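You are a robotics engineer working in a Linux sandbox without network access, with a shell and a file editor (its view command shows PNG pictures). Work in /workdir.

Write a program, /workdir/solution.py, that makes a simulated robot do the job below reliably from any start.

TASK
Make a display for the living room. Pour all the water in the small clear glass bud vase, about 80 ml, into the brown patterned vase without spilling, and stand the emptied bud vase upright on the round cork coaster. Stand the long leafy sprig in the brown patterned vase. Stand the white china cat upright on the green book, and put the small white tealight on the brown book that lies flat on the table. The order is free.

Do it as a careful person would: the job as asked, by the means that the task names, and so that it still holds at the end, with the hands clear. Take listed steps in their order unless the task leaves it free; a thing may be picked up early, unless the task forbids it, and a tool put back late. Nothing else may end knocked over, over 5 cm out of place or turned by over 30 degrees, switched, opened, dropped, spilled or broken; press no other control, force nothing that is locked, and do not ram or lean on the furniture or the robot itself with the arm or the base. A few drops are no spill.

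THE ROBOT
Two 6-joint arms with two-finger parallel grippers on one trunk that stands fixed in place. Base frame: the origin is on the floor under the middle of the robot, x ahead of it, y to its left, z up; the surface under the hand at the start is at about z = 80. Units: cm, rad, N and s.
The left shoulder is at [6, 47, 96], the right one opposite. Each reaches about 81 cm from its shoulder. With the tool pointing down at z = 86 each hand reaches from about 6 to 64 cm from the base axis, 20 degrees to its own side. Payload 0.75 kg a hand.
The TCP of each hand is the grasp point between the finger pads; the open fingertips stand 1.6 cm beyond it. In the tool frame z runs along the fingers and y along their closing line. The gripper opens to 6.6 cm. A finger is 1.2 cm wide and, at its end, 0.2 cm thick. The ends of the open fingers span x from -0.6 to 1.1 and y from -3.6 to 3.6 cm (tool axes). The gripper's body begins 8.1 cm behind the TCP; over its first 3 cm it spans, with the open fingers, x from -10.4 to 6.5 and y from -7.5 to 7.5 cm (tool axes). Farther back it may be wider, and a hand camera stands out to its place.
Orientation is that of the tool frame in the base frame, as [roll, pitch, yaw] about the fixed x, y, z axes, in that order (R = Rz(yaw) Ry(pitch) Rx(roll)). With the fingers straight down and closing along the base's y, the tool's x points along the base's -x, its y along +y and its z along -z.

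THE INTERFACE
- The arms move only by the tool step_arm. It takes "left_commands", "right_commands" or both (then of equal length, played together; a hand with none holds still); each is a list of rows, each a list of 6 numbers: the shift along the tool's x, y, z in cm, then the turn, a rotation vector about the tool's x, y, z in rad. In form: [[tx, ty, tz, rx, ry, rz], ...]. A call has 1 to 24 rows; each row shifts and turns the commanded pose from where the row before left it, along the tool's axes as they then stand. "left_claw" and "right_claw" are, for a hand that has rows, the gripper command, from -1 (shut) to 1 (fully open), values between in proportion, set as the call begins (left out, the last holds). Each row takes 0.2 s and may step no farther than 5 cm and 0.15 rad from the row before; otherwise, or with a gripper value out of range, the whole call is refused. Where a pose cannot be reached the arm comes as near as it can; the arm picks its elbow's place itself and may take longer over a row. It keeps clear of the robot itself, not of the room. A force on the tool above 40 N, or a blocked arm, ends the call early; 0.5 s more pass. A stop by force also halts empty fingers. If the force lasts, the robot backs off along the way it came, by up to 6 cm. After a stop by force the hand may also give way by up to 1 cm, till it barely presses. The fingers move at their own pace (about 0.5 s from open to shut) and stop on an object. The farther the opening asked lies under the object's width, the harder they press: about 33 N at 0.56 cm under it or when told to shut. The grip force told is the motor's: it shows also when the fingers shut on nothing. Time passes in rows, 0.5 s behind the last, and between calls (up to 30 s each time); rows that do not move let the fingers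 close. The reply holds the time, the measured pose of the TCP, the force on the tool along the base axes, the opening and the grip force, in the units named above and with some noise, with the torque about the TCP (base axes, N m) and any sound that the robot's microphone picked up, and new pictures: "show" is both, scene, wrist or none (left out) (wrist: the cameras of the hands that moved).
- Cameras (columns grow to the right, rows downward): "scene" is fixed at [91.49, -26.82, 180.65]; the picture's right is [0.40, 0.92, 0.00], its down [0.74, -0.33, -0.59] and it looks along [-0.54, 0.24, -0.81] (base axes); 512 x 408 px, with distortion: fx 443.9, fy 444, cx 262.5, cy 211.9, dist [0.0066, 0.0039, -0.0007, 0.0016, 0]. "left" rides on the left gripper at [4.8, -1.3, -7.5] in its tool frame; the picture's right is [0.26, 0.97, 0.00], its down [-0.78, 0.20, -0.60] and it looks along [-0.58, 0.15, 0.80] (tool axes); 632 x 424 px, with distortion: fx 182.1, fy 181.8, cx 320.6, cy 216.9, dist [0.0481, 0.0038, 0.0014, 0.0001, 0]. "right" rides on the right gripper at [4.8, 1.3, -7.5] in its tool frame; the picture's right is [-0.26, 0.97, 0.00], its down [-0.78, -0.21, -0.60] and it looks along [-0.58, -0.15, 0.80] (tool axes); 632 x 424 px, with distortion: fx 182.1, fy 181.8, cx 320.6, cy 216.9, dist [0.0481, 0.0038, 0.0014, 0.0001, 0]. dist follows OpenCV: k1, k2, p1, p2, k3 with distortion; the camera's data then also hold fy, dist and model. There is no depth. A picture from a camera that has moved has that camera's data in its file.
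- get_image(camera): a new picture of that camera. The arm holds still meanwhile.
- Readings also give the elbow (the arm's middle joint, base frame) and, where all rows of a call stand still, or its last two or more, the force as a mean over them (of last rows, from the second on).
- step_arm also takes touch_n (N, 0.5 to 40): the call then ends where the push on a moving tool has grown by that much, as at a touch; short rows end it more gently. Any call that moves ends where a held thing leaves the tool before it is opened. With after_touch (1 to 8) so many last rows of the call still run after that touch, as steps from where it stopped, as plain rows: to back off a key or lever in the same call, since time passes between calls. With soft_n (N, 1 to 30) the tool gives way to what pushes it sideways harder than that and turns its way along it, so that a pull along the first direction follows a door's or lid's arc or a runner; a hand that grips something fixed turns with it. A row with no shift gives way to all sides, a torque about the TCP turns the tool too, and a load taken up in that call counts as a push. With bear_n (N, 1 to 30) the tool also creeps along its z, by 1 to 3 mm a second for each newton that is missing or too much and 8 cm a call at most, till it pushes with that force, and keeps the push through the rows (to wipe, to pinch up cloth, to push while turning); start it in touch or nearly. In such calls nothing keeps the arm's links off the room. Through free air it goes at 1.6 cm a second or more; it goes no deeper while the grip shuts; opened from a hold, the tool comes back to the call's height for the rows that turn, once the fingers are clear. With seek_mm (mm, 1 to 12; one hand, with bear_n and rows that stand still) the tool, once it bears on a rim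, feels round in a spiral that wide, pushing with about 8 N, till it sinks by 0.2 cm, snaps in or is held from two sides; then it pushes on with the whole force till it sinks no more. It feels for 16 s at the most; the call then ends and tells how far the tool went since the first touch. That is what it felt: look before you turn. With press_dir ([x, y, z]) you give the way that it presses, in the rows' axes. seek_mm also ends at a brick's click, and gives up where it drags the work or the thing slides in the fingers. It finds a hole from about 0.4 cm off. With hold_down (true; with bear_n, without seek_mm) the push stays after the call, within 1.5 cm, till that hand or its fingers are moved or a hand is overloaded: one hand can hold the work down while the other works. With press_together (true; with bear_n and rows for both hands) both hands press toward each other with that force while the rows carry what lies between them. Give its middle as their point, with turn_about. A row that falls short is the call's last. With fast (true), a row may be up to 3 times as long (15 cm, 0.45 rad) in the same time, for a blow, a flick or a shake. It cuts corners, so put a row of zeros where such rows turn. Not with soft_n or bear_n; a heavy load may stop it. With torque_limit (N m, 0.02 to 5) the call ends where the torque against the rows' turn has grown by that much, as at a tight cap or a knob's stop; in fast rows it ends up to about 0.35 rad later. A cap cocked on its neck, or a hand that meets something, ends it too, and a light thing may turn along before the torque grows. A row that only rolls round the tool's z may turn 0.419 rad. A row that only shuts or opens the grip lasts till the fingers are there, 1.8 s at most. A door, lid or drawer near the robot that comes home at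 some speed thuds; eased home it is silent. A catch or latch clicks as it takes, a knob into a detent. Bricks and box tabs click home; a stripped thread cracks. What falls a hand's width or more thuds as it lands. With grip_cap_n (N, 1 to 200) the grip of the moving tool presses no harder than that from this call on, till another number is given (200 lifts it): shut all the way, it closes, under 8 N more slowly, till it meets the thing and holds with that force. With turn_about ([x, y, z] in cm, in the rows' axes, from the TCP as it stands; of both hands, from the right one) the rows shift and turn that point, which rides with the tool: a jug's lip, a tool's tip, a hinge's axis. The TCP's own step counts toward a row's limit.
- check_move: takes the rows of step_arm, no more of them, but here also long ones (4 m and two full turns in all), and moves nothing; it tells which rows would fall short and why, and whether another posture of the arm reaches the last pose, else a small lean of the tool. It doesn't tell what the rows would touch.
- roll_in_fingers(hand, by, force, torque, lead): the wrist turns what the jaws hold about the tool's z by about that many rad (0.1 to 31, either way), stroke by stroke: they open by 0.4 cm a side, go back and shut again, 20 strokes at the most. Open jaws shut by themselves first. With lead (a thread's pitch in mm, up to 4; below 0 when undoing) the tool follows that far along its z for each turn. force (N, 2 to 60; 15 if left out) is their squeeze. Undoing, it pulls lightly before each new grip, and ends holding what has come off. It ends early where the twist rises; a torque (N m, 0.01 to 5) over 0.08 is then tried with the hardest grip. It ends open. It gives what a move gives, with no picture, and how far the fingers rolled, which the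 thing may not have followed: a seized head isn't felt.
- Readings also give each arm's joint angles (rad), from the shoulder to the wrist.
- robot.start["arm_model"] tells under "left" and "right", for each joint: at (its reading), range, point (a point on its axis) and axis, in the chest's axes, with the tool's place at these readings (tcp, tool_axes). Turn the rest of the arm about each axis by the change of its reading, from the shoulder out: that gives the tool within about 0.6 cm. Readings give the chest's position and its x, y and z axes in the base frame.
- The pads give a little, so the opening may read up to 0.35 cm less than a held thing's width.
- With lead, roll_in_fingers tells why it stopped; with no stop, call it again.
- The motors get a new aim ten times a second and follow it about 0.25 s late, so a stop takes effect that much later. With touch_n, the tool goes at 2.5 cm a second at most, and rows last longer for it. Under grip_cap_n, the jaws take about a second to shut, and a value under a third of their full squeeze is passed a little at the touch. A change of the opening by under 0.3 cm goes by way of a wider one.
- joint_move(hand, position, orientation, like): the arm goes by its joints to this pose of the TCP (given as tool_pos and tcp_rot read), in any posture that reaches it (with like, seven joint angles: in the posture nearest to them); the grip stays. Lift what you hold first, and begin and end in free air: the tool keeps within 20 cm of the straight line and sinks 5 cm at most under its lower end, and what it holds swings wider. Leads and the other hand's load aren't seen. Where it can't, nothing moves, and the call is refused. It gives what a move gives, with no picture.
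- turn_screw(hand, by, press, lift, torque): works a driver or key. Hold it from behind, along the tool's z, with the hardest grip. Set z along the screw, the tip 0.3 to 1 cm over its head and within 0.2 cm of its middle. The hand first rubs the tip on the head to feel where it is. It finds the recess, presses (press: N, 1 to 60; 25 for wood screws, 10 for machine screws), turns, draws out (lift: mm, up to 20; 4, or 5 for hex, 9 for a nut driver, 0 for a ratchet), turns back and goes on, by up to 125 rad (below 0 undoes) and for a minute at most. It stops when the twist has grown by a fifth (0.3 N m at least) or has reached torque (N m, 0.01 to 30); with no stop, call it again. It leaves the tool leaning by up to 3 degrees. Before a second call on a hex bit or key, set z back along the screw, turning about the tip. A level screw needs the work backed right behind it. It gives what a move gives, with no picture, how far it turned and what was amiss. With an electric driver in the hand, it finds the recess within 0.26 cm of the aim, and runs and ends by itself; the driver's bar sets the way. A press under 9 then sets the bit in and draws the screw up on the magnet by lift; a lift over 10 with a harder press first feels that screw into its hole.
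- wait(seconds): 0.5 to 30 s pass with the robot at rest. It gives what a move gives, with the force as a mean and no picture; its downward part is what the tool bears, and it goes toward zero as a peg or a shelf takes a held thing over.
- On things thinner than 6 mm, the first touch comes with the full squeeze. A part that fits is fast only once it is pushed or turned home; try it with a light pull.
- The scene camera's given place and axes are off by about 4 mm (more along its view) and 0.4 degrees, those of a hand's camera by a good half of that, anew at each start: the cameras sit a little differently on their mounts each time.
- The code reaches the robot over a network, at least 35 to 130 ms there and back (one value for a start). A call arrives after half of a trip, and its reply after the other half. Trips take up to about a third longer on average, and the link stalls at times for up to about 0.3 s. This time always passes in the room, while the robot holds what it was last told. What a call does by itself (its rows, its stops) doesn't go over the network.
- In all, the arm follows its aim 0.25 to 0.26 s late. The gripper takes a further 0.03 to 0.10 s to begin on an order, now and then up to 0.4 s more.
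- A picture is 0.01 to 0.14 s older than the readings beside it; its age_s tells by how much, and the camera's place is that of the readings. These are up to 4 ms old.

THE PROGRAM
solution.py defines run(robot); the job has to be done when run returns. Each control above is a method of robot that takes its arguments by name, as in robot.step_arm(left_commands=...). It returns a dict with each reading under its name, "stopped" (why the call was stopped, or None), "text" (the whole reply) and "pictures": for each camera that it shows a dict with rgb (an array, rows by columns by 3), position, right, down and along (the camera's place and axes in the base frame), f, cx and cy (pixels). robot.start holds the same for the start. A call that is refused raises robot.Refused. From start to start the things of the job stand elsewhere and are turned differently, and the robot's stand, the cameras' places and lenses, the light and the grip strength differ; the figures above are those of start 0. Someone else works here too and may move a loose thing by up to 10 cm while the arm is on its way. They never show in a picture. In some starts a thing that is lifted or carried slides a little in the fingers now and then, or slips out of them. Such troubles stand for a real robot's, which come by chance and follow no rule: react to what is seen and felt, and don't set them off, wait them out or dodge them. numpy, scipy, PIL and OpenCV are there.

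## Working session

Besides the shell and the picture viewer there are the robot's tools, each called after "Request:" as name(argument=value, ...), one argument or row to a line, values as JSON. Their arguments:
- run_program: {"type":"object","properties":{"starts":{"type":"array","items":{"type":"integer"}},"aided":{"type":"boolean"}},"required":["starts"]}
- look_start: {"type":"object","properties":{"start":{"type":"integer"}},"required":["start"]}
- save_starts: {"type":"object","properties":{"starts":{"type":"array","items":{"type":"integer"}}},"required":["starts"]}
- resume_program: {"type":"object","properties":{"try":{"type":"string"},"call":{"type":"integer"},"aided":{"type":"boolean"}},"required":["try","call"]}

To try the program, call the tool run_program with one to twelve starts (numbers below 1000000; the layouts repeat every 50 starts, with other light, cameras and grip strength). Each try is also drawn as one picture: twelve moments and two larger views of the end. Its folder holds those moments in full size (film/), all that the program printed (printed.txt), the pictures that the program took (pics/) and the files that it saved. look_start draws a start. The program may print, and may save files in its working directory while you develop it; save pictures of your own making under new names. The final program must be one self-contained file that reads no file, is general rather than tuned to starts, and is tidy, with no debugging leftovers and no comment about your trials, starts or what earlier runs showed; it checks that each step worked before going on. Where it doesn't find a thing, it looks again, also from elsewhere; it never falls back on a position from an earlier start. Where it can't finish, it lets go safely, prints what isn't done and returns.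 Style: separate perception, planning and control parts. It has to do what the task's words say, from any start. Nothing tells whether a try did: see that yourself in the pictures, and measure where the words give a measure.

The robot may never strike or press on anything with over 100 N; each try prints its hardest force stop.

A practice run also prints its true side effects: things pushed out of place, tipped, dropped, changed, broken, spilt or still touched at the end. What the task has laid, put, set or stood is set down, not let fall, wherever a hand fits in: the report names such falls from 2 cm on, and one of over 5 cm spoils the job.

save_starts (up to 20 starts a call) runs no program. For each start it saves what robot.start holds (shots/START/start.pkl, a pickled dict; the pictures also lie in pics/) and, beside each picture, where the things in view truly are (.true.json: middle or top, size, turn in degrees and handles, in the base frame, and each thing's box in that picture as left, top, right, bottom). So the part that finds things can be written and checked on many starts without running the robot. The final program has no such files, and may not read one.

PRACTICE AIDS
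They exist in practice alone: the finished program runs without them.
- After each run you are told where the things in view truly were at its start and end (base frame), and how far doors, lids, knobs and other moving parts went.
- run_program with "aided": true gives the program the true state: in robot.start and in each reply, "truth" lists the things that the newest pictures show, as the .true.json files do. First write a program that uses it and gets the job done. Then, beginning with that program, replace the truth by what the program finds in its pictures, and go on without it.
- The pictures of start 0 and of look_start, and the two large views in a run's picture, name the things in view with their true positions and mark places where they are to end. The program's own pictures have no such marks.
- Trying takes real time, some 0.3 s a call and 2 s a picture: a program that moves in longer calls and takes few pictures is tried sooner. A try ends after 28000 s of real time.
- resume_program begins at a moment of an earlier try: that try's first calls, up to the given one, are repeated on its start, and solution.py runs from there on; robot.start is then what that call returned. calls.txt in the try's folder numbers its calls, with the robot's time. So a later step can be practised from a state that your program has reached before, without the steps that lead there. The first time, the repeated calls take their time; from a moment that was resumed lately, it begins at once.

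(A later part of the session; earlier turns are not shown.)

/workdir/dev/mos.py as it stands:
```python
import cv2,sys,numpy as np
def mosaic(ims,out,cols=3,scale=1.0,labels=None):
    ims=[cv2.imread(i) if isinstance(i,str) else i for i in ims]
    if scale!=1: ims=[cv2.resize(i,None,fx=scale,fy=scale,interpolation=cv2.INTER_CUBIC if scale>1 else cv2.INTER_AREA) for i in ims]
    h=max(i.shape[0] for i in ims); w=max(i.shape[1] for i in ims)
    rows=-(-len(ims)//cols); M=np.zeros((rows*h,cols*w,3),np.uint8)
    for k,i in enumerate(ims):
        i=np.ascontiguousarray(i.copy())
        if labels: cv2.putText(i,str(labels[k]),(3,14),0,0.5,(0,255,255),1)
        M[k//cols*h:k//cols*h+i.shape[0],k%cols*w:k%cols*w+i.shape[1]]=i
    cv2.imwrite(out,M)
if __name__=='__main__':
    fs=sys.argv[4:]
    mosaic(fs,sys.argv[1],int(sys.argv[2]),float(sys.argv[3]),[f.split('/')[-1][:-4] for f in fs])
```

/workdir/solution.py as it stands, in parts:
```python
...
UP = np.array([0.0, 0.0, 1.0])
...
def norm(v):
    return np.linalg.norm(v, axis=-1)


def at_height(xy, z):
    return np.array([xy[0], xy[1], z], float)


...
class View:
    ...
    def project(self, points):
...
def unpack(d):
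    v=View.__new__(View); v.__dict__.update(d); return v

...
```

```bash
        least = np.full(len(q), -np.inf)
        valid = np.flatnonzero(np.isfinite(q).all(1))
        for first in range(0, len(valid), 400):
            rows = valid[first:first + 400]
            _, wrist, forearm, link, tool = link_frames(self.side, q[rows])
            tcp = wrist + HAND * tool[..., 2]
            parts = ((self.tips, tcp, tool), (HAND_POINTS, tcp, tool), (LINK_POINTS, wrist, link),
                     (FOREARM_POINTS, wrist, forearm))
            points = np.concatenate([origin[:, None] + local @ axes.transpose(0, 2, 1)
                                     for local, origin, axes in parts], 1).astype(np.float32)
            least[rows] = np.min([obstacle.distance(points[:, len(self.tips) * (name in self.touchable):]).min(1)
                                  for name, obstacle in self.obstacles.items()], 0)
        return least


def travel(side, a, b):
    """A measure in cm of how far the hand goes between joint angles."""
    change = np.abs(np.asarray(b) - a)
    return np.maximum(norm(forward(side, b)[0] - forward(side, a)[0]), (change * [30, 30, 30, 12, 16, 10]).max(-1))


def joint_line(side, a, b, spacing=1.5):
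    return np.linspace(a, b, 2 + int(travel(side, a, b) / spacing))


def tool_line(side, q, position, axes=None, spacing=0.5):
    """Joint angles along a straight line of the TCP, or None if the arm cannot follow it smoothly."""
    start, start_axes = forward(side, q)
    rotation = np.zeros(3) if axes is None else to_rotvec(axes @ start_axes.T)
    share = np.linspace(0, 1, 2 + int(max(norm(position - start), 15 * norm(rotation)) / spacing))[:, None]
    return tool_path(side, q, start + share * (position - start), from_rotvec(share * rotation) @ start_axes)


def tool_path(side, q, positions, axes):
    """Joint angles through a dense list of poses, or None if the arm cannot follow them smoothly."""
    path = [q]
    for position, frame in zip(positions, axes):
        path.append(inverse(side, position, frame, path[-1]))
        if not np.abs(path[-1] - path[-2]).max() < 0.3:
            return None
    return np.array(path)


def plan_transit(space, start, goal, upright=None, wanted=2.5, needed=0.5):
    """A joint path with the best clearance that a search over one or two way points finds.

    `upright` is a direction in tool axes that has to stay close to the vertical on the way.
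    """
    side, rng = space.side, np.random.default_rng(0)
    ends = space.clearance([start, goal])

    def rate(points, floor):
        path = np.concatenate([joint_line(side, a, b) for a, b in zip(points[:-1], points[1:])])
        length = travel(side, path[:-1], path[1:])
        gone = np.r_[0, np.cumsum(length)]
        cost = 0.004 * gone[-1]
        if upright is not None:
            cost += 8 * max(0.0, np.arccos(min(1.0, (forward(side, path)[1] @ upright)[:, 2].min())) - 0.15)
        if -cost <= floor:
            return -np.inf, 0.0, path
        due = np.minimum(wanted, np.minimum(ends[0] + 0.3 * gone, ends[1] + 0.3 * (gone[-1] - gone)))
        for stride in (5, 1):
            found = space.clearance(path[::stride])
            score = min(0.0, (found - due[::stride]).min()) - cost
            if score <= floor:
                return -np.inf, 0.0, path
        return score, (found - np.minimum(due - 0.2, needed)).min(), path

    def way_point(share, spread):
        q = start + share * (goal - start)
        position, axes = forward(side, q)
        if upright is not None:
            leaning = axes @ upright
            axes = from_rotvec(unit(np.cross(leaning, UP)) * np.arccos(min(1.0, leaning[2]))) @ axes
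        shifted = position + spread * (rng.normal(size=3) * [7, 7, 6] + 12 * UP - 6 * heading(q[0]))
        return inverse(side, shifted, turn(2, outward(side, shifted) - outward(side, position)) @ axes, q)

    best = rate([start, goal], -np.inf)
    enough = -0.2 - 0.007 * travel(side, start, goal)
    for attempt in range(500):
        if best[0] > enough or (attempt > 120 and best[1] >= 0 and best[0] > enough - 0.006 * attempt):
            break
        shares = [rng.uniform(0, 1)] if attempt % 2 else [rng.uniform(0, 0.3), rng.uniform(0.7, 1)]
        vias = [way_point(share, rng.uniform(0.2, 1.4)) for share in shares]
        if np.isfinite(vias).all():
            best = max(best, rate([start, *vias, goal], best[0]), key=lambda rated: rated[0])
    return best[2] if best[1] >= 0 else None
EOF
cat > src/e_control.py <<'EOF'


# =====================================================================================
# Control
# =====================================================================================

class Interrupted(Trouble):
    """The robot ended a move early: it met something, or lost what it held."""


class Arm:
    """Moves one arm along paths of true joint angles, making up for its sag and friction."""

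    def __init__(self, rig, side):
        self.rig, self.side = rig, side
        self.aim = None
        self.direction = np.zeros(6)
        self.trim = np.zeros(6)
        self.wanted = None

    @property
    def joints(self):
        read = from_reading(self.side, self.rig.readings[self.side + "_joint angles"])
        return read + self.rig.calibration.offsets[self.side]

    @property
    def pose(self):
        return forward(self.side, self.joints)

    @property
    def opening(self):
        return self.rig.readings[self.side + "_opening"]

    def lag(self, q):
        """How far each joint sags under the arm's weight, and how far friction lets it trail."""
        elbow, wrist, forearm, _, tool = link_frames(self.side, q)
        shoulder, ahead = SHOULDER[self.side], heading(q[0])
        outer = ((0.45 * elbow + 0.55 * wrist, 0.32), (0.15 * elbow + 0.85 * wrist, 0.41),
                 (wrist + tool @ [-1.3, 0, 9.6], 0.82))
        on_elbow = sum(0.0981 * mass * (centre - elbow) @ ahead for centre, mass in outer)
        on_shoulder = on_elbow + 0.0981 * (0.4 + 1.55) * (elbow - shoulder) @ ahead
        sag = [0, 0.19 * on_shoulder, 0.1 * on_elbow, 0, 0, 0]
        friction = [0.15, 0.5 + 0.09 * abs(on_shoulder), 0.45, 0.18, 0.25, 0.17]
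        return np.radians(sag), np.radians(friction)

    def aim_for(self, q):
        """The joint command that should bring the arm from its last wanted angles to `q`."""
        self.direction = np.clip(self.direction + (q - self.wanted) / 0.001, -1, 1)
        self.wanted = q
        sag, friction = self.lag(q)
        return q - self.rig.calibration.offsets[self.side] - sag + self.direction * friction + self.trim

    def anchor(self):
        """Make the robot's commanded pose a known one again, about where the arm stands."""
        self.wanted, self.direction, self.trim = self.joints, np.zeros(6), np.zeros(6)
        aim = self.aim_for(self.wanted)
        position, axes = forward(self.side, aim)
        self.rig.call("joint_move", hand=self.side, position=position.tolist(), like=to_reading(self.side, aim),
                      orientation=Rotation.from_matrix(axes).as_euler("xyz").tolist())
        self.aim = aim

    def send(self, aims, **options):
        rows = []
        for aim in aims:
            (start, start_axes), (end, end_axes) = forward(self.side, self.aim), forward(self.side, aim)
            pieces = 1 + int(max(norm(end - start) / 4.9, norm(to_rotvec(start_axes.T @ end_axes)) / 0.147))
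            for q in np.linspace(self.aim, aim, pieces + 1)[1:]:
                end, end_axes = forward(self.side, q)
                rows.append(np.r_[start_axes.T @ (end - start), to_rotvec(start_axes.T @ end_axes)].tolist())
                start, start_axes = end, end_axes
            self.aim = aim
        for first in range(0, len(rows), 24):
            reply = self.rig.call("step_arm", **{self.side + "_commands": rows[first:first + 24]}, **options)
            if reply["stopped"]:
                self.aim = None
                raise Interrupted(f"the {self.side} arm was stopped: {reply['stopped']}")

    def follow(self, path, speed=16.0):
        """Go along a joint path, starting and stopping gently; `speed` is in cm a second."""
        if self.aim is None:
            self.anchor()
        path = np.concatenate([[self.wanted], path[1:]])
        gone = np.r_[0, np.cumsum(travel(self.side, path[:-1], path[1:]) + 1e-9)]
        ramp = 3
        count = int(gone[-1] / (0.2 * speed)) + ramp
        pace = np.minimum(np.minimum(np.arange(count), np.arange(count)[::-1]) + 0.6, ramp)
        marks = np.cumsum(pace) / pace.sum() * gone[-1]
        steps = np.stack([np.interp(marks, gone, column) for column in path.T], 1)
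        self.send([self.aim_for(q) for q in steps])

    def settle(self, tolerance=0.12, tries=3):
        """Work off what is left of the error at the end of a path."""
        for _ in range(tries):
            error = self.wanted - self.joints
            if np.abs(error * [50, 50, 40, 15, 20, 5]).max() < tolerance:
                break
            off = np.abs(error * [50, 50, 40, 15, 20, 5]) > 0.5 * tolerance
            self.direction = np.where(off, np.sign(error), self.direction)
            self.trim = np.clip(self.trim + 0.7 * off * error, -0.015, 0.015)
            self.send([self.aim_for(self.wanted)])

    def grip(self, opening, rows=4, **options):
        if self.aim is None:
            self.anchor()
        claw = float(np.clip(2 * opening / FULL_OPENING - 1, -1, 1))
        self.send([self.aim] * rows, **{self.side + "_claw": claw}, **options)


class Rig:
    """The link to the robot: its latest readings, its arms and its calibrated cameras."""

    def __init__(self, robot):
        self.robot = robot
        self.readings = dict(robot.start)
        self.calibration = Calibration()
        self.arms = {side: Arm(self, side) for side in SIDES}

    def call(self, name, **arguments):
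        try:
            reply = getattr(self.robot, name)(**arguments)
        except self.robot.Refused as refusal:
            raise Trouble(f"the robot refused {name}: {refusal}") from refusal
        self.readings.update(reply)
        return reply

    def look(self, source):
        picture = self.call("get_image", camera=source)["pictures"][source]
        return self.calibration.correct(View(source, picture, self.readings))
EOF
cat > dev/base_dev.py <<'EOF'


import pickle,time
np.set_printoptions(precision=2,suppress=True,linewidth=200)
cv2.setNumThreads(1)
def truth_of(r):
    T={}
    for t in r.get('truth',[]):
        n={'bud vase':'bud','brown patterned vase':'vase','coaster':'coaster','bay sprig':'sprig','white china cat':'cat','tealight':'tea'}.get(t['name'],t['name'])
        if n=='book': n='green' if t['centre'][1]>0 else 'brown'
        T[n]=t
    return T
def obstacles_of(T,skip=()):
    O={'table':Block((60,0),(100,100),80.),'stand':Block((0,0),(20,60),83.5),'far':Block((T['sprig']['centre'][0]+45,0),(30,100),110.)}
    for s in SIDES: O[s]=Column(SHOULDER[s],[(80,9),(92,8),(100,6)])
    c=lambda n:T[n]['centre']
    O['vase']=Column(c('vase'),[(80,3.4),(86,5),(92,5),(99,3.1)]); O['bud']=Column(c('bud'),[(80,3.5),(84,3.5),(89,1.4),(95,1.6)])
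    O['cat']=Column(c('cat'),[(80,4.7),(90.5,4.5)]); O['tea']=Column(c('tea'),[(80,2),(81.8,2)])
    for b in ('green','brown'): O[b]=Block(c(b),(10.5,7.5),82.4)
    return {k:v for k,v in O.items() if k not in skip}
def park_q(side): return np.array([INWARD[side]*1.25,-0.45,1.85,0,1.74,0])
def goto(rig,side,q,O,settle=False,**kw):
    a=rig.arms[side]; sp=Space(side,O,a.opening,kw.pop('load',()),kw.pop('touchable',()))
    path=plan_transit(sp,a.joints,q,kw.pop('upright',None))
    if path is None: raise Trouble('no path')
    a.follow(path,**kw)
    if settle: a.settle()
SURVEY=[(34,38,112,90,0),(42,20,112,78,-65),(50,14,114,40,-150),(44,30,111,62,95),(50,22,115,35,160),(33,12,112,85,35)]
def survey(rig,O):
    views=[]
    for s in SIDES: goto(rig,s,park_q(s),O,speed=25)
    views.append(rig.look('scene'))
    for s in SIDES:
        for x,y,z,pit,roll in sorted(SURVEY,key=lambda v:v[4]):
            p=np.array([x,-INWARD[s]*y,z],float); q=inverse(s,p,tool_axes(outward(s,p),np.radians(pit),INWARD[s]*np.radians(roll)))
            if not np.isfinite(q).all(): print('unreachable',s,x,y); continue
            goto(rig,s,q,O,speed=25); views.append(rig.look(s))
            print(s,'track err',np.degrees(rig.arms[s].joints-q),rig.arms[s].pose[0]-p)
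        goto(rig,s,park_q(s),O,speed=25)
    t=time.time(); ok=rig.calibration.fit(views); v=rig.calibration.values
    print('calib',ok,rig.calibration.stats,time.time()-t,v[:3],np.degrees(v[3:6]))
    for t in v[6:].reshape(2,-1): print('     off',np.degrees(t[:6]),'mount',t[6:9],np.degrees(t[9:12]))
    for a in rig.arms.values(): a.wanted=a.joints
    return views
EOF
cat > dev/exp3.py <<'EOF'

def run(robot):
    rig=Rig(robot); T=truth_of(robot.start); O=obstacles_of(T)
    views=survey(rig,O); shots=[]
    def shot(side,name,p,yaw,pit,roll=0,scene=False):
        p=np.array(p,float); q=inverse(side,p,tool_axes(outward(side,p)+np.radians(yaw),np.radians(pit),np.radians(roll)))
        cl=Space(side,O,6.6).clearance(q)[0]
        if cl<1.0: print('skip',name,p,cl); return False
        try: goto(rig,side,q,O)
        except Interrupted: raise
        except Trouble as e: print(name,e); return False
        e0=rig.arms[side].pose[0]-p; rig.arms[side].settle(); print(name,'err',e0,rig.arms[side].pose[0]-p)
        shots.append((name,rig.look(side))); return True
    def around(side,name,c,specs):
        for d,z,yaw,pit,roll in specs:
            h=heading(outward(side,c)+np.radians(yaw)); p=at_height(c,z)-d*h
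            shot(side,name,p,np.degrees(bearing(h)-outward(side,p)),pit,roll)
    around('right','bud',T['bud']['centre'],[(10,92,0,40,0),(6,91,0,30,0),(9,86,0,35,0),(3,99,0,80,0)])
    around('right','vase',T['vase']['centre'],[(12,102,0,55,0),(5,106,0,70,0),(14,95,0,40,0)])
    around('right','tea',T['tea']['centre'],[(0,88,0,80,0)])
    sp=np.array(T['sprig']['centre'])
    for dx,dy,z,pit in [(-5,-14,90,50),(-4,-8,104,62)]: shot('right','sprig',[sp[0]+dx,sp[1]+dy,z],0,pit)
    shot('right','pose',[38,-12,112],-10,20,0)
    for p,yaw,pit,roll in [((38,12,114),-30,30,0),((48,6,110),-50,40,0),((30,4,118),0,60,0)]: shot('left','hand',p,yaw,pit,roll)
    shot('right','pose',[38,-12,112],-10,20,90)
    for p,yaw,pit,roll in [((38,12,114),-30,30,0),((48,6,110),-50,40,0)]: shot('left','hand',p,yaw,pit,roll)
    goto(rig,'right',park_q('right'),O)
    around('left','cat',T['cat']['centre'],[(9,90,-50,60,0),(9,89,0,50,0),(9,90,50,60,0),(0,96,0,90,0),(0,96,0,90,90),(0,96,0,90,-90),(3,96,0,90,165)])
    for dx,dy,z,pit in [(-3,20,88,50),(-3,14,100,55)]: shot('left','sprig',[sp[0]+dx,sp[1]+dy,z],0,pit)
    goto(rig,'left',park_q('left'),O)
    pickle.dump((T,views,shots,rig.calibration.values),open('log.pkl','wb'))
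EOF
cat > dev/mk.sh <<'EOF'
#!/bin/bash
cd /workdir; cat src/a_geometry.py src/b_camera.py $(ls src/c_*.py 2>/dev/null) src/d_*.py src/e_control.py "$@" > solution.py; python3 -m py_compile solution.py
EOF
chmod +x dev/mk.sh
cat >> dev/base_dev.py <<'EOF'
def pack(v): return dict(v.__dict__)
def unpack(d):
    v=View.__new__(View); v.__dict__.update(d); return v
EOF
sed -i "s/pickle.dump((T,views,shots,/pickle.dump((T,[pack(v) for v in views],[(n,pack(v)) for n,v in shots],/" dev/exp3.py
dev/mk.sh dev/base_dev.py dev/exp3.py; python3 -c "
from solution import *
for s in SIDES:
    print(forward(s,park_q(s))[0])
    for x,y,z,pit,roll in SURVEY:
        p=np.array([x,-INWARD[s]*y,z],float); q=inverse(s,p,tool_axes(outward(s,p),np.radians(pit),INWARD[s]*np.radians(roll))); print(np.degrees(q),forward(s,q)[0],min(p[:,2].min() for p in arm_pieces(s,q)[:-1]))
print(len(HAND_POINTS),len(LINK_POINTS),len(FOREARM_POINTS))
"
```

```text
[ 12.91 -26.21 110.7 ]
[ 17.82 -11.41  91.01   0.   100.4   -0.  ] [ 34. -38. 112.] 119.0
[ 36.87  11.36  64.5    0.    92.13 -65.  ] [ 42. -20. 112.] 117.73950659496552
[  36.87    7.34   79.11   -0.     43.56 -150.  ] [ 50. -14. 114.] 111.3878212457612
[24.1  -6.88 92.75 -0.   66.13 95.  ] [ 44. -30. 111.] 114.05546187867408
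[ 29.6   -3.29  92.95   0.    35.34 160.  ] [ 50. -22. 115.] 110.96815776969112
[ 52.35  15.42  57.95  -0.   101.63  35.  ] [ 33. -12. 112.] 118.37932790629588
[ 12.91  26.21 110.7 ]
[-17.82 -11.41  91.01  -0.   100.4    0.  ] [ 34.  38. 112.] 119.0
[-36.87  11.36  64.5   -0.    92.13  65.  ] [ 42.  20. 112.] 117.73950659496552
[-36.87   7.34  79.11   0.    43.56 150.  ] [ 50.  14. 114.] 111.3878212457612
[-24.1   -6.88  92.75   0.    66.13 -95.  ] [ 44.  30. 111.] 114.05546187867408
[ -29.6    -3.29   92.95   -0.     35.34 -160.  ] [ 50.  22. 115.] 110.96815776969112
[-52.35  15.42  57.95   0.   101.63 -35.  ] [ 33.  12. 112.] 118.37932790629588
216 44 108
```

```bash
cd /workdir; sed -i 's/^SURVEY=.*/SURVEY=[(34,38,108,90,0),(42,20,108,78,-65),(50,14,111,40,-150),(44,30,107,62,95),(50,22,111,35,160),(33,12,108,85,35)]/' dev/base_dev.py; dev/mk.sh dev/base_dev.py dev/exp3.py
```

```text
(no output)
```

Request:
run_program(
  starts=[9,3],
  aided=true,
)

```text
start 9: the program ran to its end; ended at 217 s after 145 calls; force stops 0; side effects: none; picture: runs/005_start9/film.png
truly, at the start (base frame, cm): bud vase middle [49.6, -30.3, 87.5], turned 173.0 degrees; brown patterned vase middle [47.6, -3.7, 89.5], turned 8.0 degrees; coaster middle [35.8, -18.9, 80.3], turned -119.0 degrees; bay sprig middle [60.1, -6.0, 80.5], turned 0.0 degrees; white china cat middle [33.5, 14.6, 85.1], turned -125.0 degrees; book middle [33.5, 30.2, 81.2], turned -180.0 degrees; tealight middle [29.1, -8.0, 80.8], turned 168.0 degrees; book middle [33.5, -41.8, 81.2], turned -180.0 degrees
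truly, at the end (base frame, cm): bud vase middle [49.6, -30.3, 87.5], turned 173.0 degrees; brown patterned vase middle [47.6, -3.7, 89.5], turned 8.0 degrees; coaster middle [35.8, -18.9, 80.3], turned -119.0 degrees; bay sprig middle [60.1, -6.0, 80.5], turned 0.0 degrees; white china cat middle [33.5, 14.6, 85.1], turned -125.0 degrees; book middle [33.5, 30.2, 81.2], turned -180.0 degrees; tealight middle [29.1, -8.0, 80.8], turned 168.0 degrees; book middle [33.5, -41.8, 81.2], turned -180.0 degrees
truly, parts that move: water mister trigger turns from 0 (shut) to 20 (open) degrees: -0 at the start, -0 to -0 on the way, -0 at the end; third table drawer slides from 0 (shut) to 340 (open) mm: 0 at the start, 0 to 0 on the way, 0 at the end; second table drawer slides from 0 (shut) to 340 (open) mm: 0 at the start, 0 to 0 on the way, 0 at the end
right track err [ 0.14  0.24 -0.02 -0.11  0.07  0.17] [-0.03  0.12 -0.23]
right track err [-0.09  0.19 -0.3  -0.    0.1  -0.49] [ 0.11 -0.    0.02]
right track err [ 0.17  0.29 -0.43  0.11  0.28 -0.17] [0.06 0.15 0.08]
right track err [ 0.07 -0.11  0.22  0.    0.21 -0.11] [-0.14 -0.09 -0.05]
right track err [ 0.08  0.22 -0.23  0.    0.13 -0.12] [ 0.05  0.08 -0.02]
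right track err [-0.33  0.26 -0.39  0.57  0.27 -1.12] [ 0.2  -0.11  0.01]
left track err [-0.14  0.13 -0.13  0.4   0.07 -0.29] [ 0.01 -0.07 -0.03]
left track err [-0.14  0.19  0.05  0.11 -0.36  0.09] [ 0.07 -0.15 -0.15]
left track err [-0.   -0.22  0.14 -0.11 -0.12  0.29] [-0.06 -0.02  0.04]
left track err [-0.13  0.18 -0.18  0.11  0.21 -0.12] [-0.04 -0.05 -0.05]
left track err [-0.02  0.1  -0.06 -0.17  0.02  0.12] [ 0.   -0.07 -0.04]
left track err [ 0.21  0.26 -0.16 -0.17  0.04  0.6 ] [ 0.17  0.09 -0.11]
calib True [(394, np.float64(0.8299492385786802)), (1225, np.float64(0.8995918367346939)), (1483, np.float64(0.9049224544841538))] 7.276553392410278 [ 0.25 -0.32  0.03] [-0.3  -0.71 -0.04]
     off [ 0.59  0.49 -0.55 -2.23 -0.59 -2.1 ] mount [-0.11 -0.17  0.29] [ 0.15 -0.12  0.01]
     off [-0.81  0.4  -0.63  2.65 -0.79  0.34] mount [ 0.11  0.09 -0.06] [ 0.21 -0.28  0.02]
bud err [-0.01  0.07 -0.2 ] [-0.02 -0.07 -0.06]
bud err [-0.19  0.02  0.01] [-0.   0.1  0.2]
bud err [-0.06  0.11  0.03] [-0.01  0.03  0.04]
bud err [ 0.07  0.35 -0.22] [ 0.04  0.   -0.02]
vase err [-0.02 -0.14  0.06] [-0.08  0.13 -0.03]
vase err [-0.06  0.15  0.  ] [ 0.1  -0.03  0.08]
vase err [-0.06 -0.14  0.11] [ 0.08 -0.08 -0.01]
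tea err [ 0.28 -0.23  0.09] [0.04 0.12 0.09]
skip sprig [ 55.1 -20.   90. ] 0.20066092010325565
sprig err [0.06 0.09 0.07] [0.11 0.02 0.08]
pose err [-0.12  0.01 -0.12] [ 0.01 -0.06  0.02]
hand err [-0.   -0.11 -0.21] [-0.12  0.04  0.04]
hand err [-0.07  0.11  0.07] [-0.14  0.07  0.13]
hand err [-0.1   0.22  0.22] [0.13 0.07 0.07]
pose err [-0.04  0.01  0.24] [-0.03  0.    0.03]
hand err [-0.07  0.03  0.06] [0.05 0.09 0.24]
hand err [-0.03  0.    0.09] [-0.03  0.    0.09]
cat err [-0.01 -0.01 -0.08] [-0.01 -0.01 -0.08]
cat err [-0.03  0.12 -0.07] [-0.2   0.05 -0.11]
cat err [ 0.03 -0.24 -0.18] [ 0.09 -0.05  0.09]
cat err [ 0.09  0.07 -0.11] [0.03 0.06 0.  ]
cat err [ 0.09  0.06 -0.02] [-0.05  0.02  0.  ]
cat err [-0.04 -0.03  0.31] [-0.12  0.02 -0.08]
cat err [ 0.08  0.02 -0.15] [ 0.08  0.02 -0.15]
sprig err [-0.2   0.09 -0.43] [ 0.08 -0.1  -0.02]
sprig err [ 0.01 -0.17 -0.16] [0.08 0.04 0.08]

start 3: the program ran to its end; ended at 203 s after 135 calls; force stops 0; side effects: none; picture: runs/005_start3/film.png
truly, at the start (base frame, cm): bud vase middle [50.2, -24.4, 87.5], turned 139.0 degrees; brown patterned vase middle [48.4, -3.2, 89.5], turned 38.0 degrees; coaster middle [32.5, -22.0, 80.3], turned -60.0 degrees; bay sprig middle [60.1, -11.0, 80.5], turned 0.0 degrees; white china cat middle [32.0, 9.9, 85.1], turned -1.0 degrees; book middle [33.5, 25.3, 81.2], turned -180.0 degrees; tealight middle [37.1, 1.1, 80.8], turned -101.0 degrees; book middle [33.5, -46.7, 81.2], turned -180.0 degrees
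truly, at the end (base frame, cm): bud vase middle [50.2, -24.4, 87.5], turned 139.0 degrees; brown patterned vase middle [48.4, -3.2, 89.5], turned 38.0 degrees; coaster middle [32.5, -22.0, 80.3], turned -60.0 degrees; bay sprig middle [60.1, -11.0, 80.5], turned 0.0 degrees; white china cat middle [32.0, 9.9, 85.1], turned -1.0 degrees; book middle [33.5, 25.3, 81.2], turned -180.0 degrees; tealight middle [37.1, 1.1, 80.8], turned -101.0 degrees; book middle [33.5, -46.7, 81.2], turned -180.0 degrees
truly, parts that move: water mister trigger turns from 0 (shut) to 20 (open) degrees: -0 at the start, -0 to -0 on the way, -0 at the end; radio tuning knob turns from 0 (shut) to 270 (open) degrees: 0 at the start, 0 to 0 on the way, 0 at the end; second table drawer slides from 0 (shut) to 340 (open) mm: 0 at the start, 0 to 0 on the way, 0 at the end
right track err [ 0.26  0.01  0.09 -0.69 -0.1   0.92] [-0.06  0.08 -0.06]
right track err [ 0.26 -0.04  0.22 -0.17 -0.19  0.08] [-0.09  0.11 -0.08]
right track err [ 0.4   0.18 -0.26 -0.    0.28  0.11] [-0.04  0.2   0.05]
right track err [0.25 0.01 0.22 0.11 0.21 0.01] [-0.26  0.03 -0.13]
right track err [ 0.08  0.22 -0.11 -0.11  0.24 -0.  ] [-0.    0.02 -0.12]
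right track err [ 0.19  0.03 -0.28 -0.52  0.15  0.49] [0.   0.1  0.15]
left track err [ 0.09  0.13  0.15  0.52 -0.39 -0.17] [ 0.18  0.1  -0.14]
left track err [-0.14 -0.16  0.34  0.   -0.36  0.32] [-0.07 -0.09 -0.05]
left track err [-0.29  0.06 -0.03 -0.11 -0.01 -0.17] [-0.03 -0.19 -0.02]
left track err [-0.07 -0.11  0.22  0.11  0.38 -0.18] [-0.15  0.16 -0.05]
left track err [-0.08 -0.18 -0.06 -0.11  0.24 -0.11] [-0.12 -0.04  0.13]
left track err [-0.02  0.14 -0.16  0.29  0.15  0.32] [ 0.06  0.   -0.04]
calib True [(299, np.float64(0.8160535117056856)), (1093, np.float64(0.8362305580969808)), (1331, np.float64(0.821938392186326))] 7.219671964645386 [-1.06  0.44 -0.94] [-0.32 -0.06  0.09]
     off [ 0.1   0.37 -0.    1.37 -1.03  0.06] mount [-0.32  0.01 -0.06] [-0.16 -0.01  0.02]
     off [ 0.05 -0.06  0.87  0.76 -0.36 -1.76] mount [-0.01  0.11 -0.14] [-0.05 -0.03 -0.01]
bud err [-0.14  0.11 -0.11] [-0.03 -0.01  0.08]
bud err [0.02 0.06 0.07] [0.02 0.09 0.06]
bud err [-0.03  0.21 -0.05] [0.03 0.04 0.03]
bud err [ 0.1  -0.3   0.13] [ 0.05 -0.06  0.04]
vase err [-0.   -0.07  0.03] [-0.04  0.09  0.1 ]
vase err [0.02 0.04 0.  ] [0.   0.17 0.23]
vase err [ 0.07  0.03 -0.  ] [ 0.07 -0.02  0.08]
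skip tea [37.1  1.1 88. ] 0.4497978662378581
skip sprig [ 55.1 -25.   90. ] -0.5744185946393713
sprig err [-0.09  0.21 -0.  ] [ 0.01 -0.06 -0.03]
pose err [-0.13  0.05 -0.08] [ 0.01  0.06 -0.02]
hand err [ 0.1   0.09 -0.18] [ 0.08 -0.    0.12]
hand err [ 0.   -0.05 -0.11] [ 0.03 -0.03 -0.04]
hand err [ 0.02  0.02 -0.06] [ 0.02  0.02 -0.06]
pose err [ 0.13 -0.16 -0.11] [ 0.01  0.04 -0.07]
hand err [-0.04 -0.01  0.21] [ 0.03 -0.07 -0.23]
hand err [ 0.04 -0.04 -0.13] [ 0.04 -0.04 -0.13]
cat err [ 0.01 -0.02 -0.1 ] [0.12 0.04 0.06]
cat err [ 0.02 -0.08 -0.09] [ 0.05 -0.23  0.19]
cat err [ 0.22 -0.12  0.19] [-0.08 -0.17  0.08]
cat err [ 0.17 -0.    0.02] [ 0.17 -0.    0.02]
cat err [-0.05  0.06 -0.17] [ 0.12 -0.02  0.05]
cat err [ 0.26 -0.05 -0.19] [ 0.09 -0.11  0.09]
cat err [ 0.15 -0.07  0.14] [ 0.06  0.09 -0.12]
sprig err [ 0.01  0.01 -0.21] [-0.05 -0.05  0.01]
sprig err [-0.17 -0.07  0.11] [0.02 0.12 0.11]
```

```bash
cd /workdir; cat > dev/v1.py <<'EOF'
import sys; sys.path.insert(0,'/workdir'); sys.path.insert(0,'/workdir/dev')
from solution import *
from mos import mosaic
T,views,shots,vals=pickle.load(open(sys.argv[1]+'/log.pkl','rb'))
shots=[(n,unpack(v)) for n,v in shots]
sel=[(n,v) for n,v in shots if n in sys.argv[2].split(',')]
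mosaic([v.rgb[...,::-1] for n,v in sel],'/workdir/view/a.png',3,1.0,[n for n,v in sel])
EOF
python3 dev/v1.py runs/005_start9 bud,vase,tea,sprig
```

```text
(no output)
```

View /workdir/view/a.png

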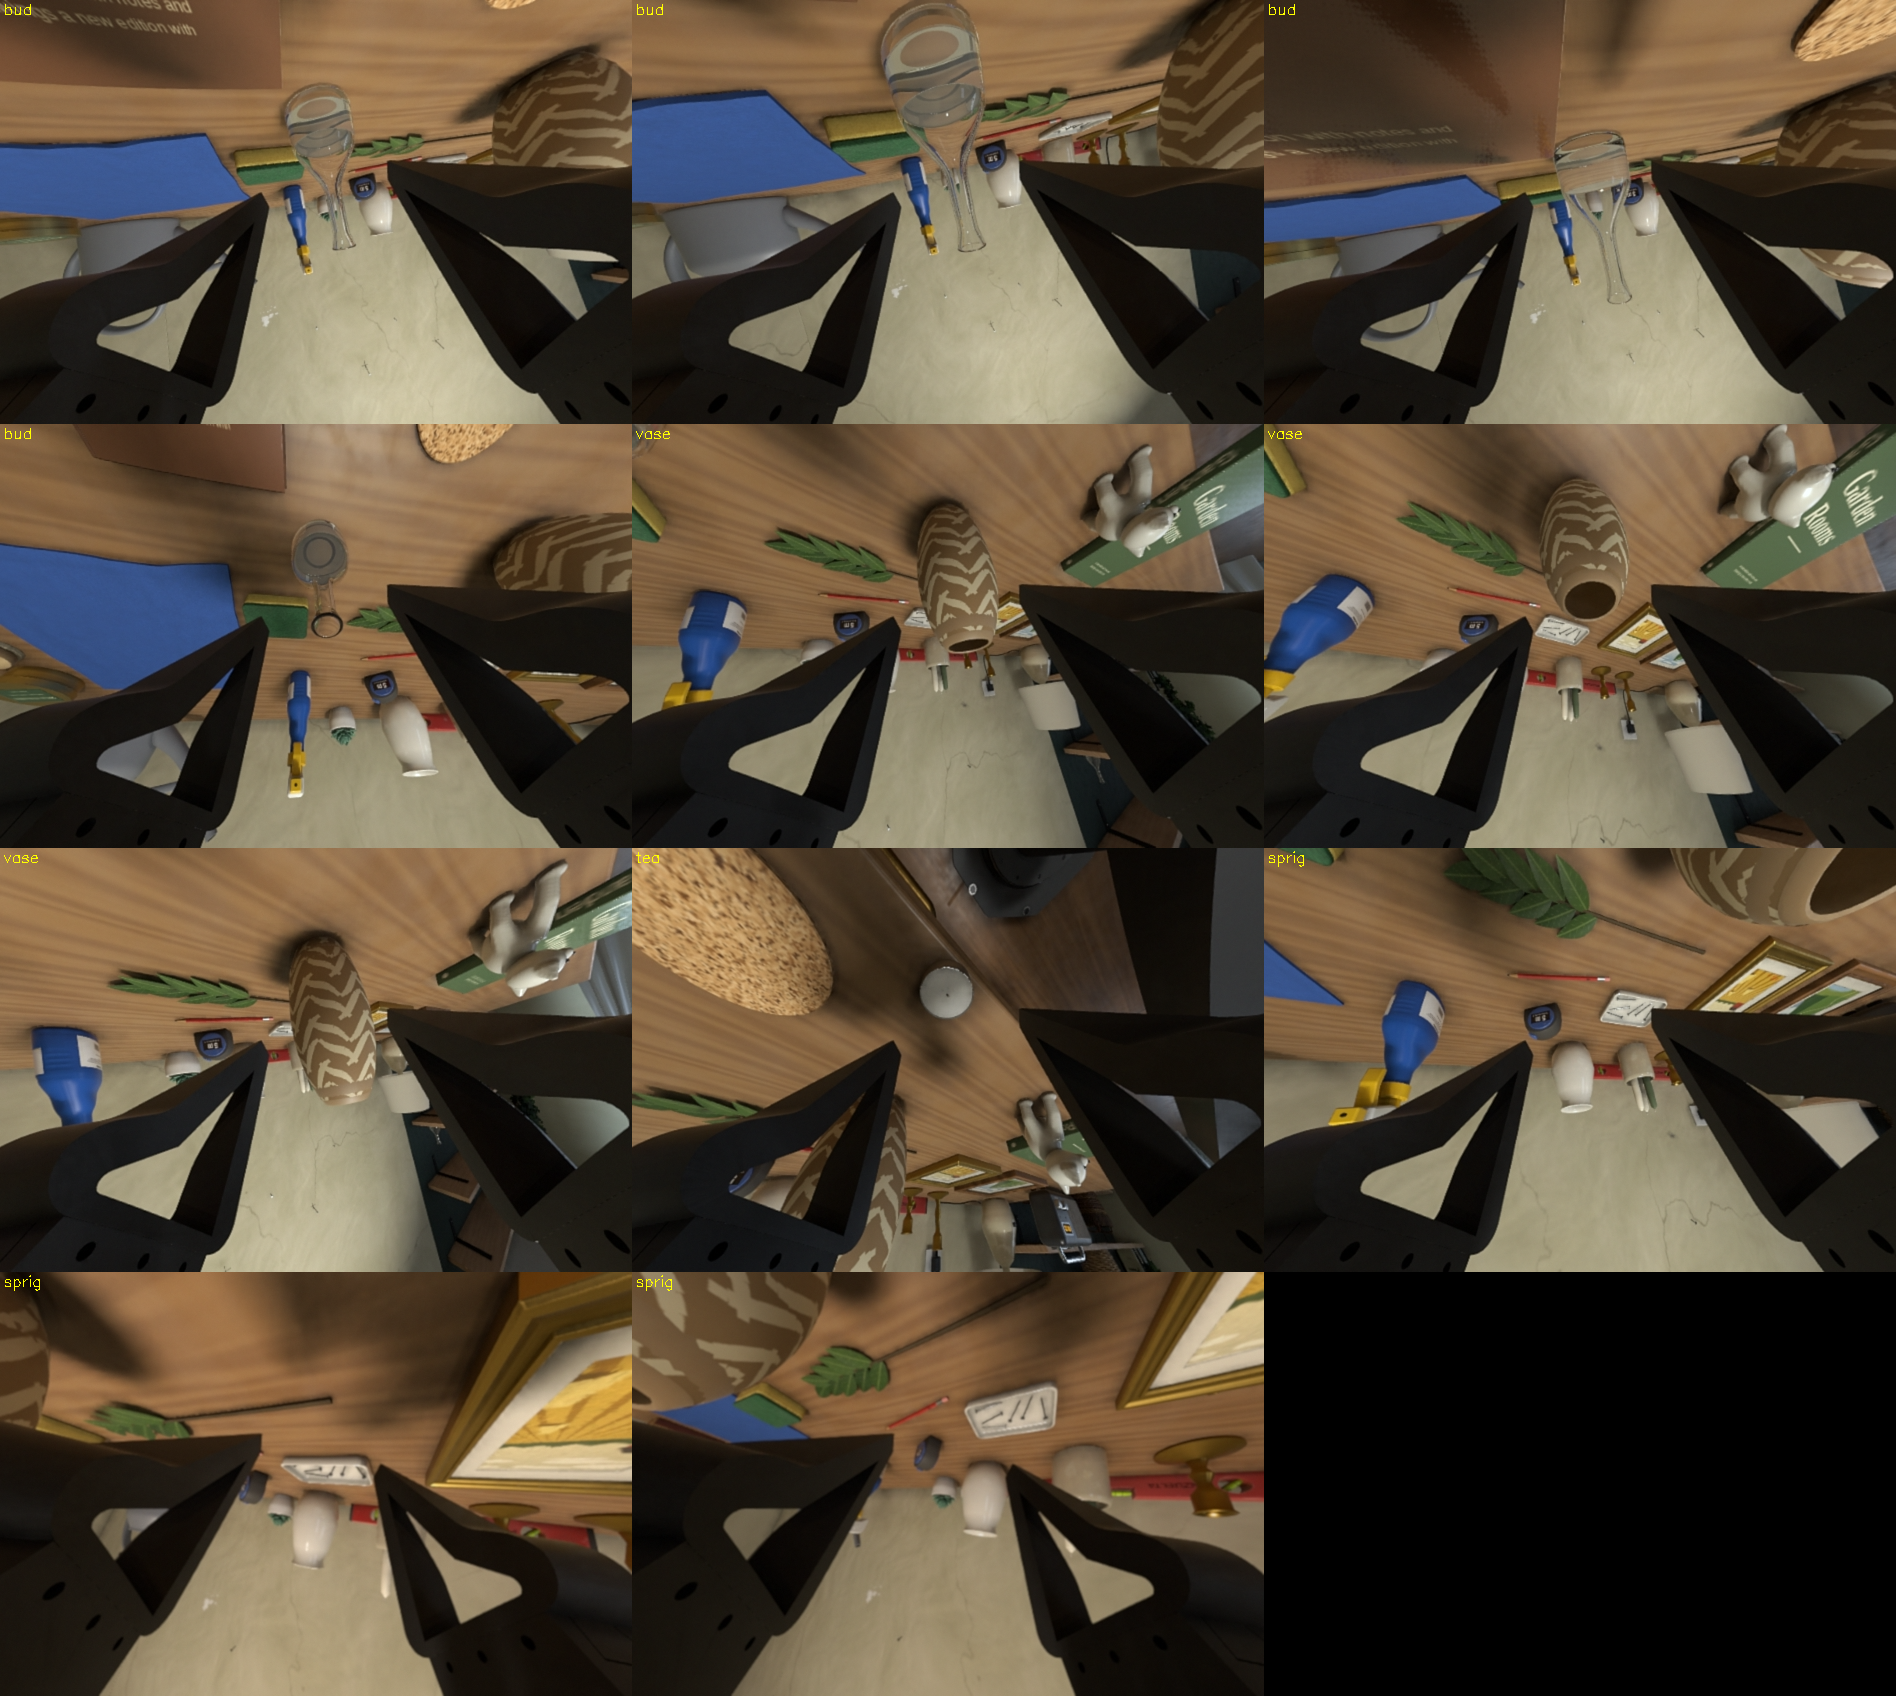

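```bash
cd /workdir; cp solution.py dev/sol_exp3.py; cat > dev/v2.py <<'EOF'
import sys; sys.path.insert(0,'/workdir/dev')
from sol_exp3 import *
from mos import mosaic
def side_view(v,c,R,H,k=40):
    r,z=np.meshgrid(np.arange(-R,R,1/k),np.arange(80+H,79,-1/k))
    d=np.array(c[:2])-v.position[:2]; D=norm(d); a=np.r_[d/D,0]; b=np.array([a[1],-a[0],0]); s=r/D
    P=at_height(c,0)+z[...,None]*UP+(r*np.sqrt(1-np.minimum(s*s,.99)))[...,None]*b-(r*s)[...,None]*a
    uv=v.project(P).astype(np.float32); im=cv2.remap(v.rgb[...,::-1].copy(),uv,None,cv2.INTER_CUBIC)
    for zz in range(80,80+int(H)+1):
        y=int((80+H-zz)*k); im[y,::8]=(0,255,255); cv2.putText(im,str(zz-80),(0,y),0,0.4,(0,255,255))
    for rr in range(-int(R),int(R)+1): im[::8,min(im.shape[1]-1,int((rr+R)*k))]=(0,255,255) if rr else (0,0,255)
    return im
if __name__=='__main__':
    ims=[]
    for st in (9,3):
        T,views,shots,vals=pickle.load(open(f'/workdir/runs/005_start{st}/log.pkl','rb'))
        shots=[(n,unpack(v)) for n,v in shots]
        b=[v for n,v in shots if n=='bud']
        ims+=[side_view(v,T['bud']['centre'],4.5,16.5) for v in b[:4]]; print([v.position for v in b])
    mosaic(ims,'/workdir/view/a.png',4)
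EOF
python3 dev/v2.py
```

```text
[array([ 31.87, -35.9 ,  92.96]), array([ 35.58, -34.28,  90.62]), array([ 32.83, -35.45,  86.33]), array([ 41.01, -32.38, 105.24])]
[array([ 32.88, -31.75,  93.45]), array([ 36.4 , -29.88,  90.96]), array([ 33.77, -31.23,  86.74]), array([ 41.84, -27.17, 105.73])]
```

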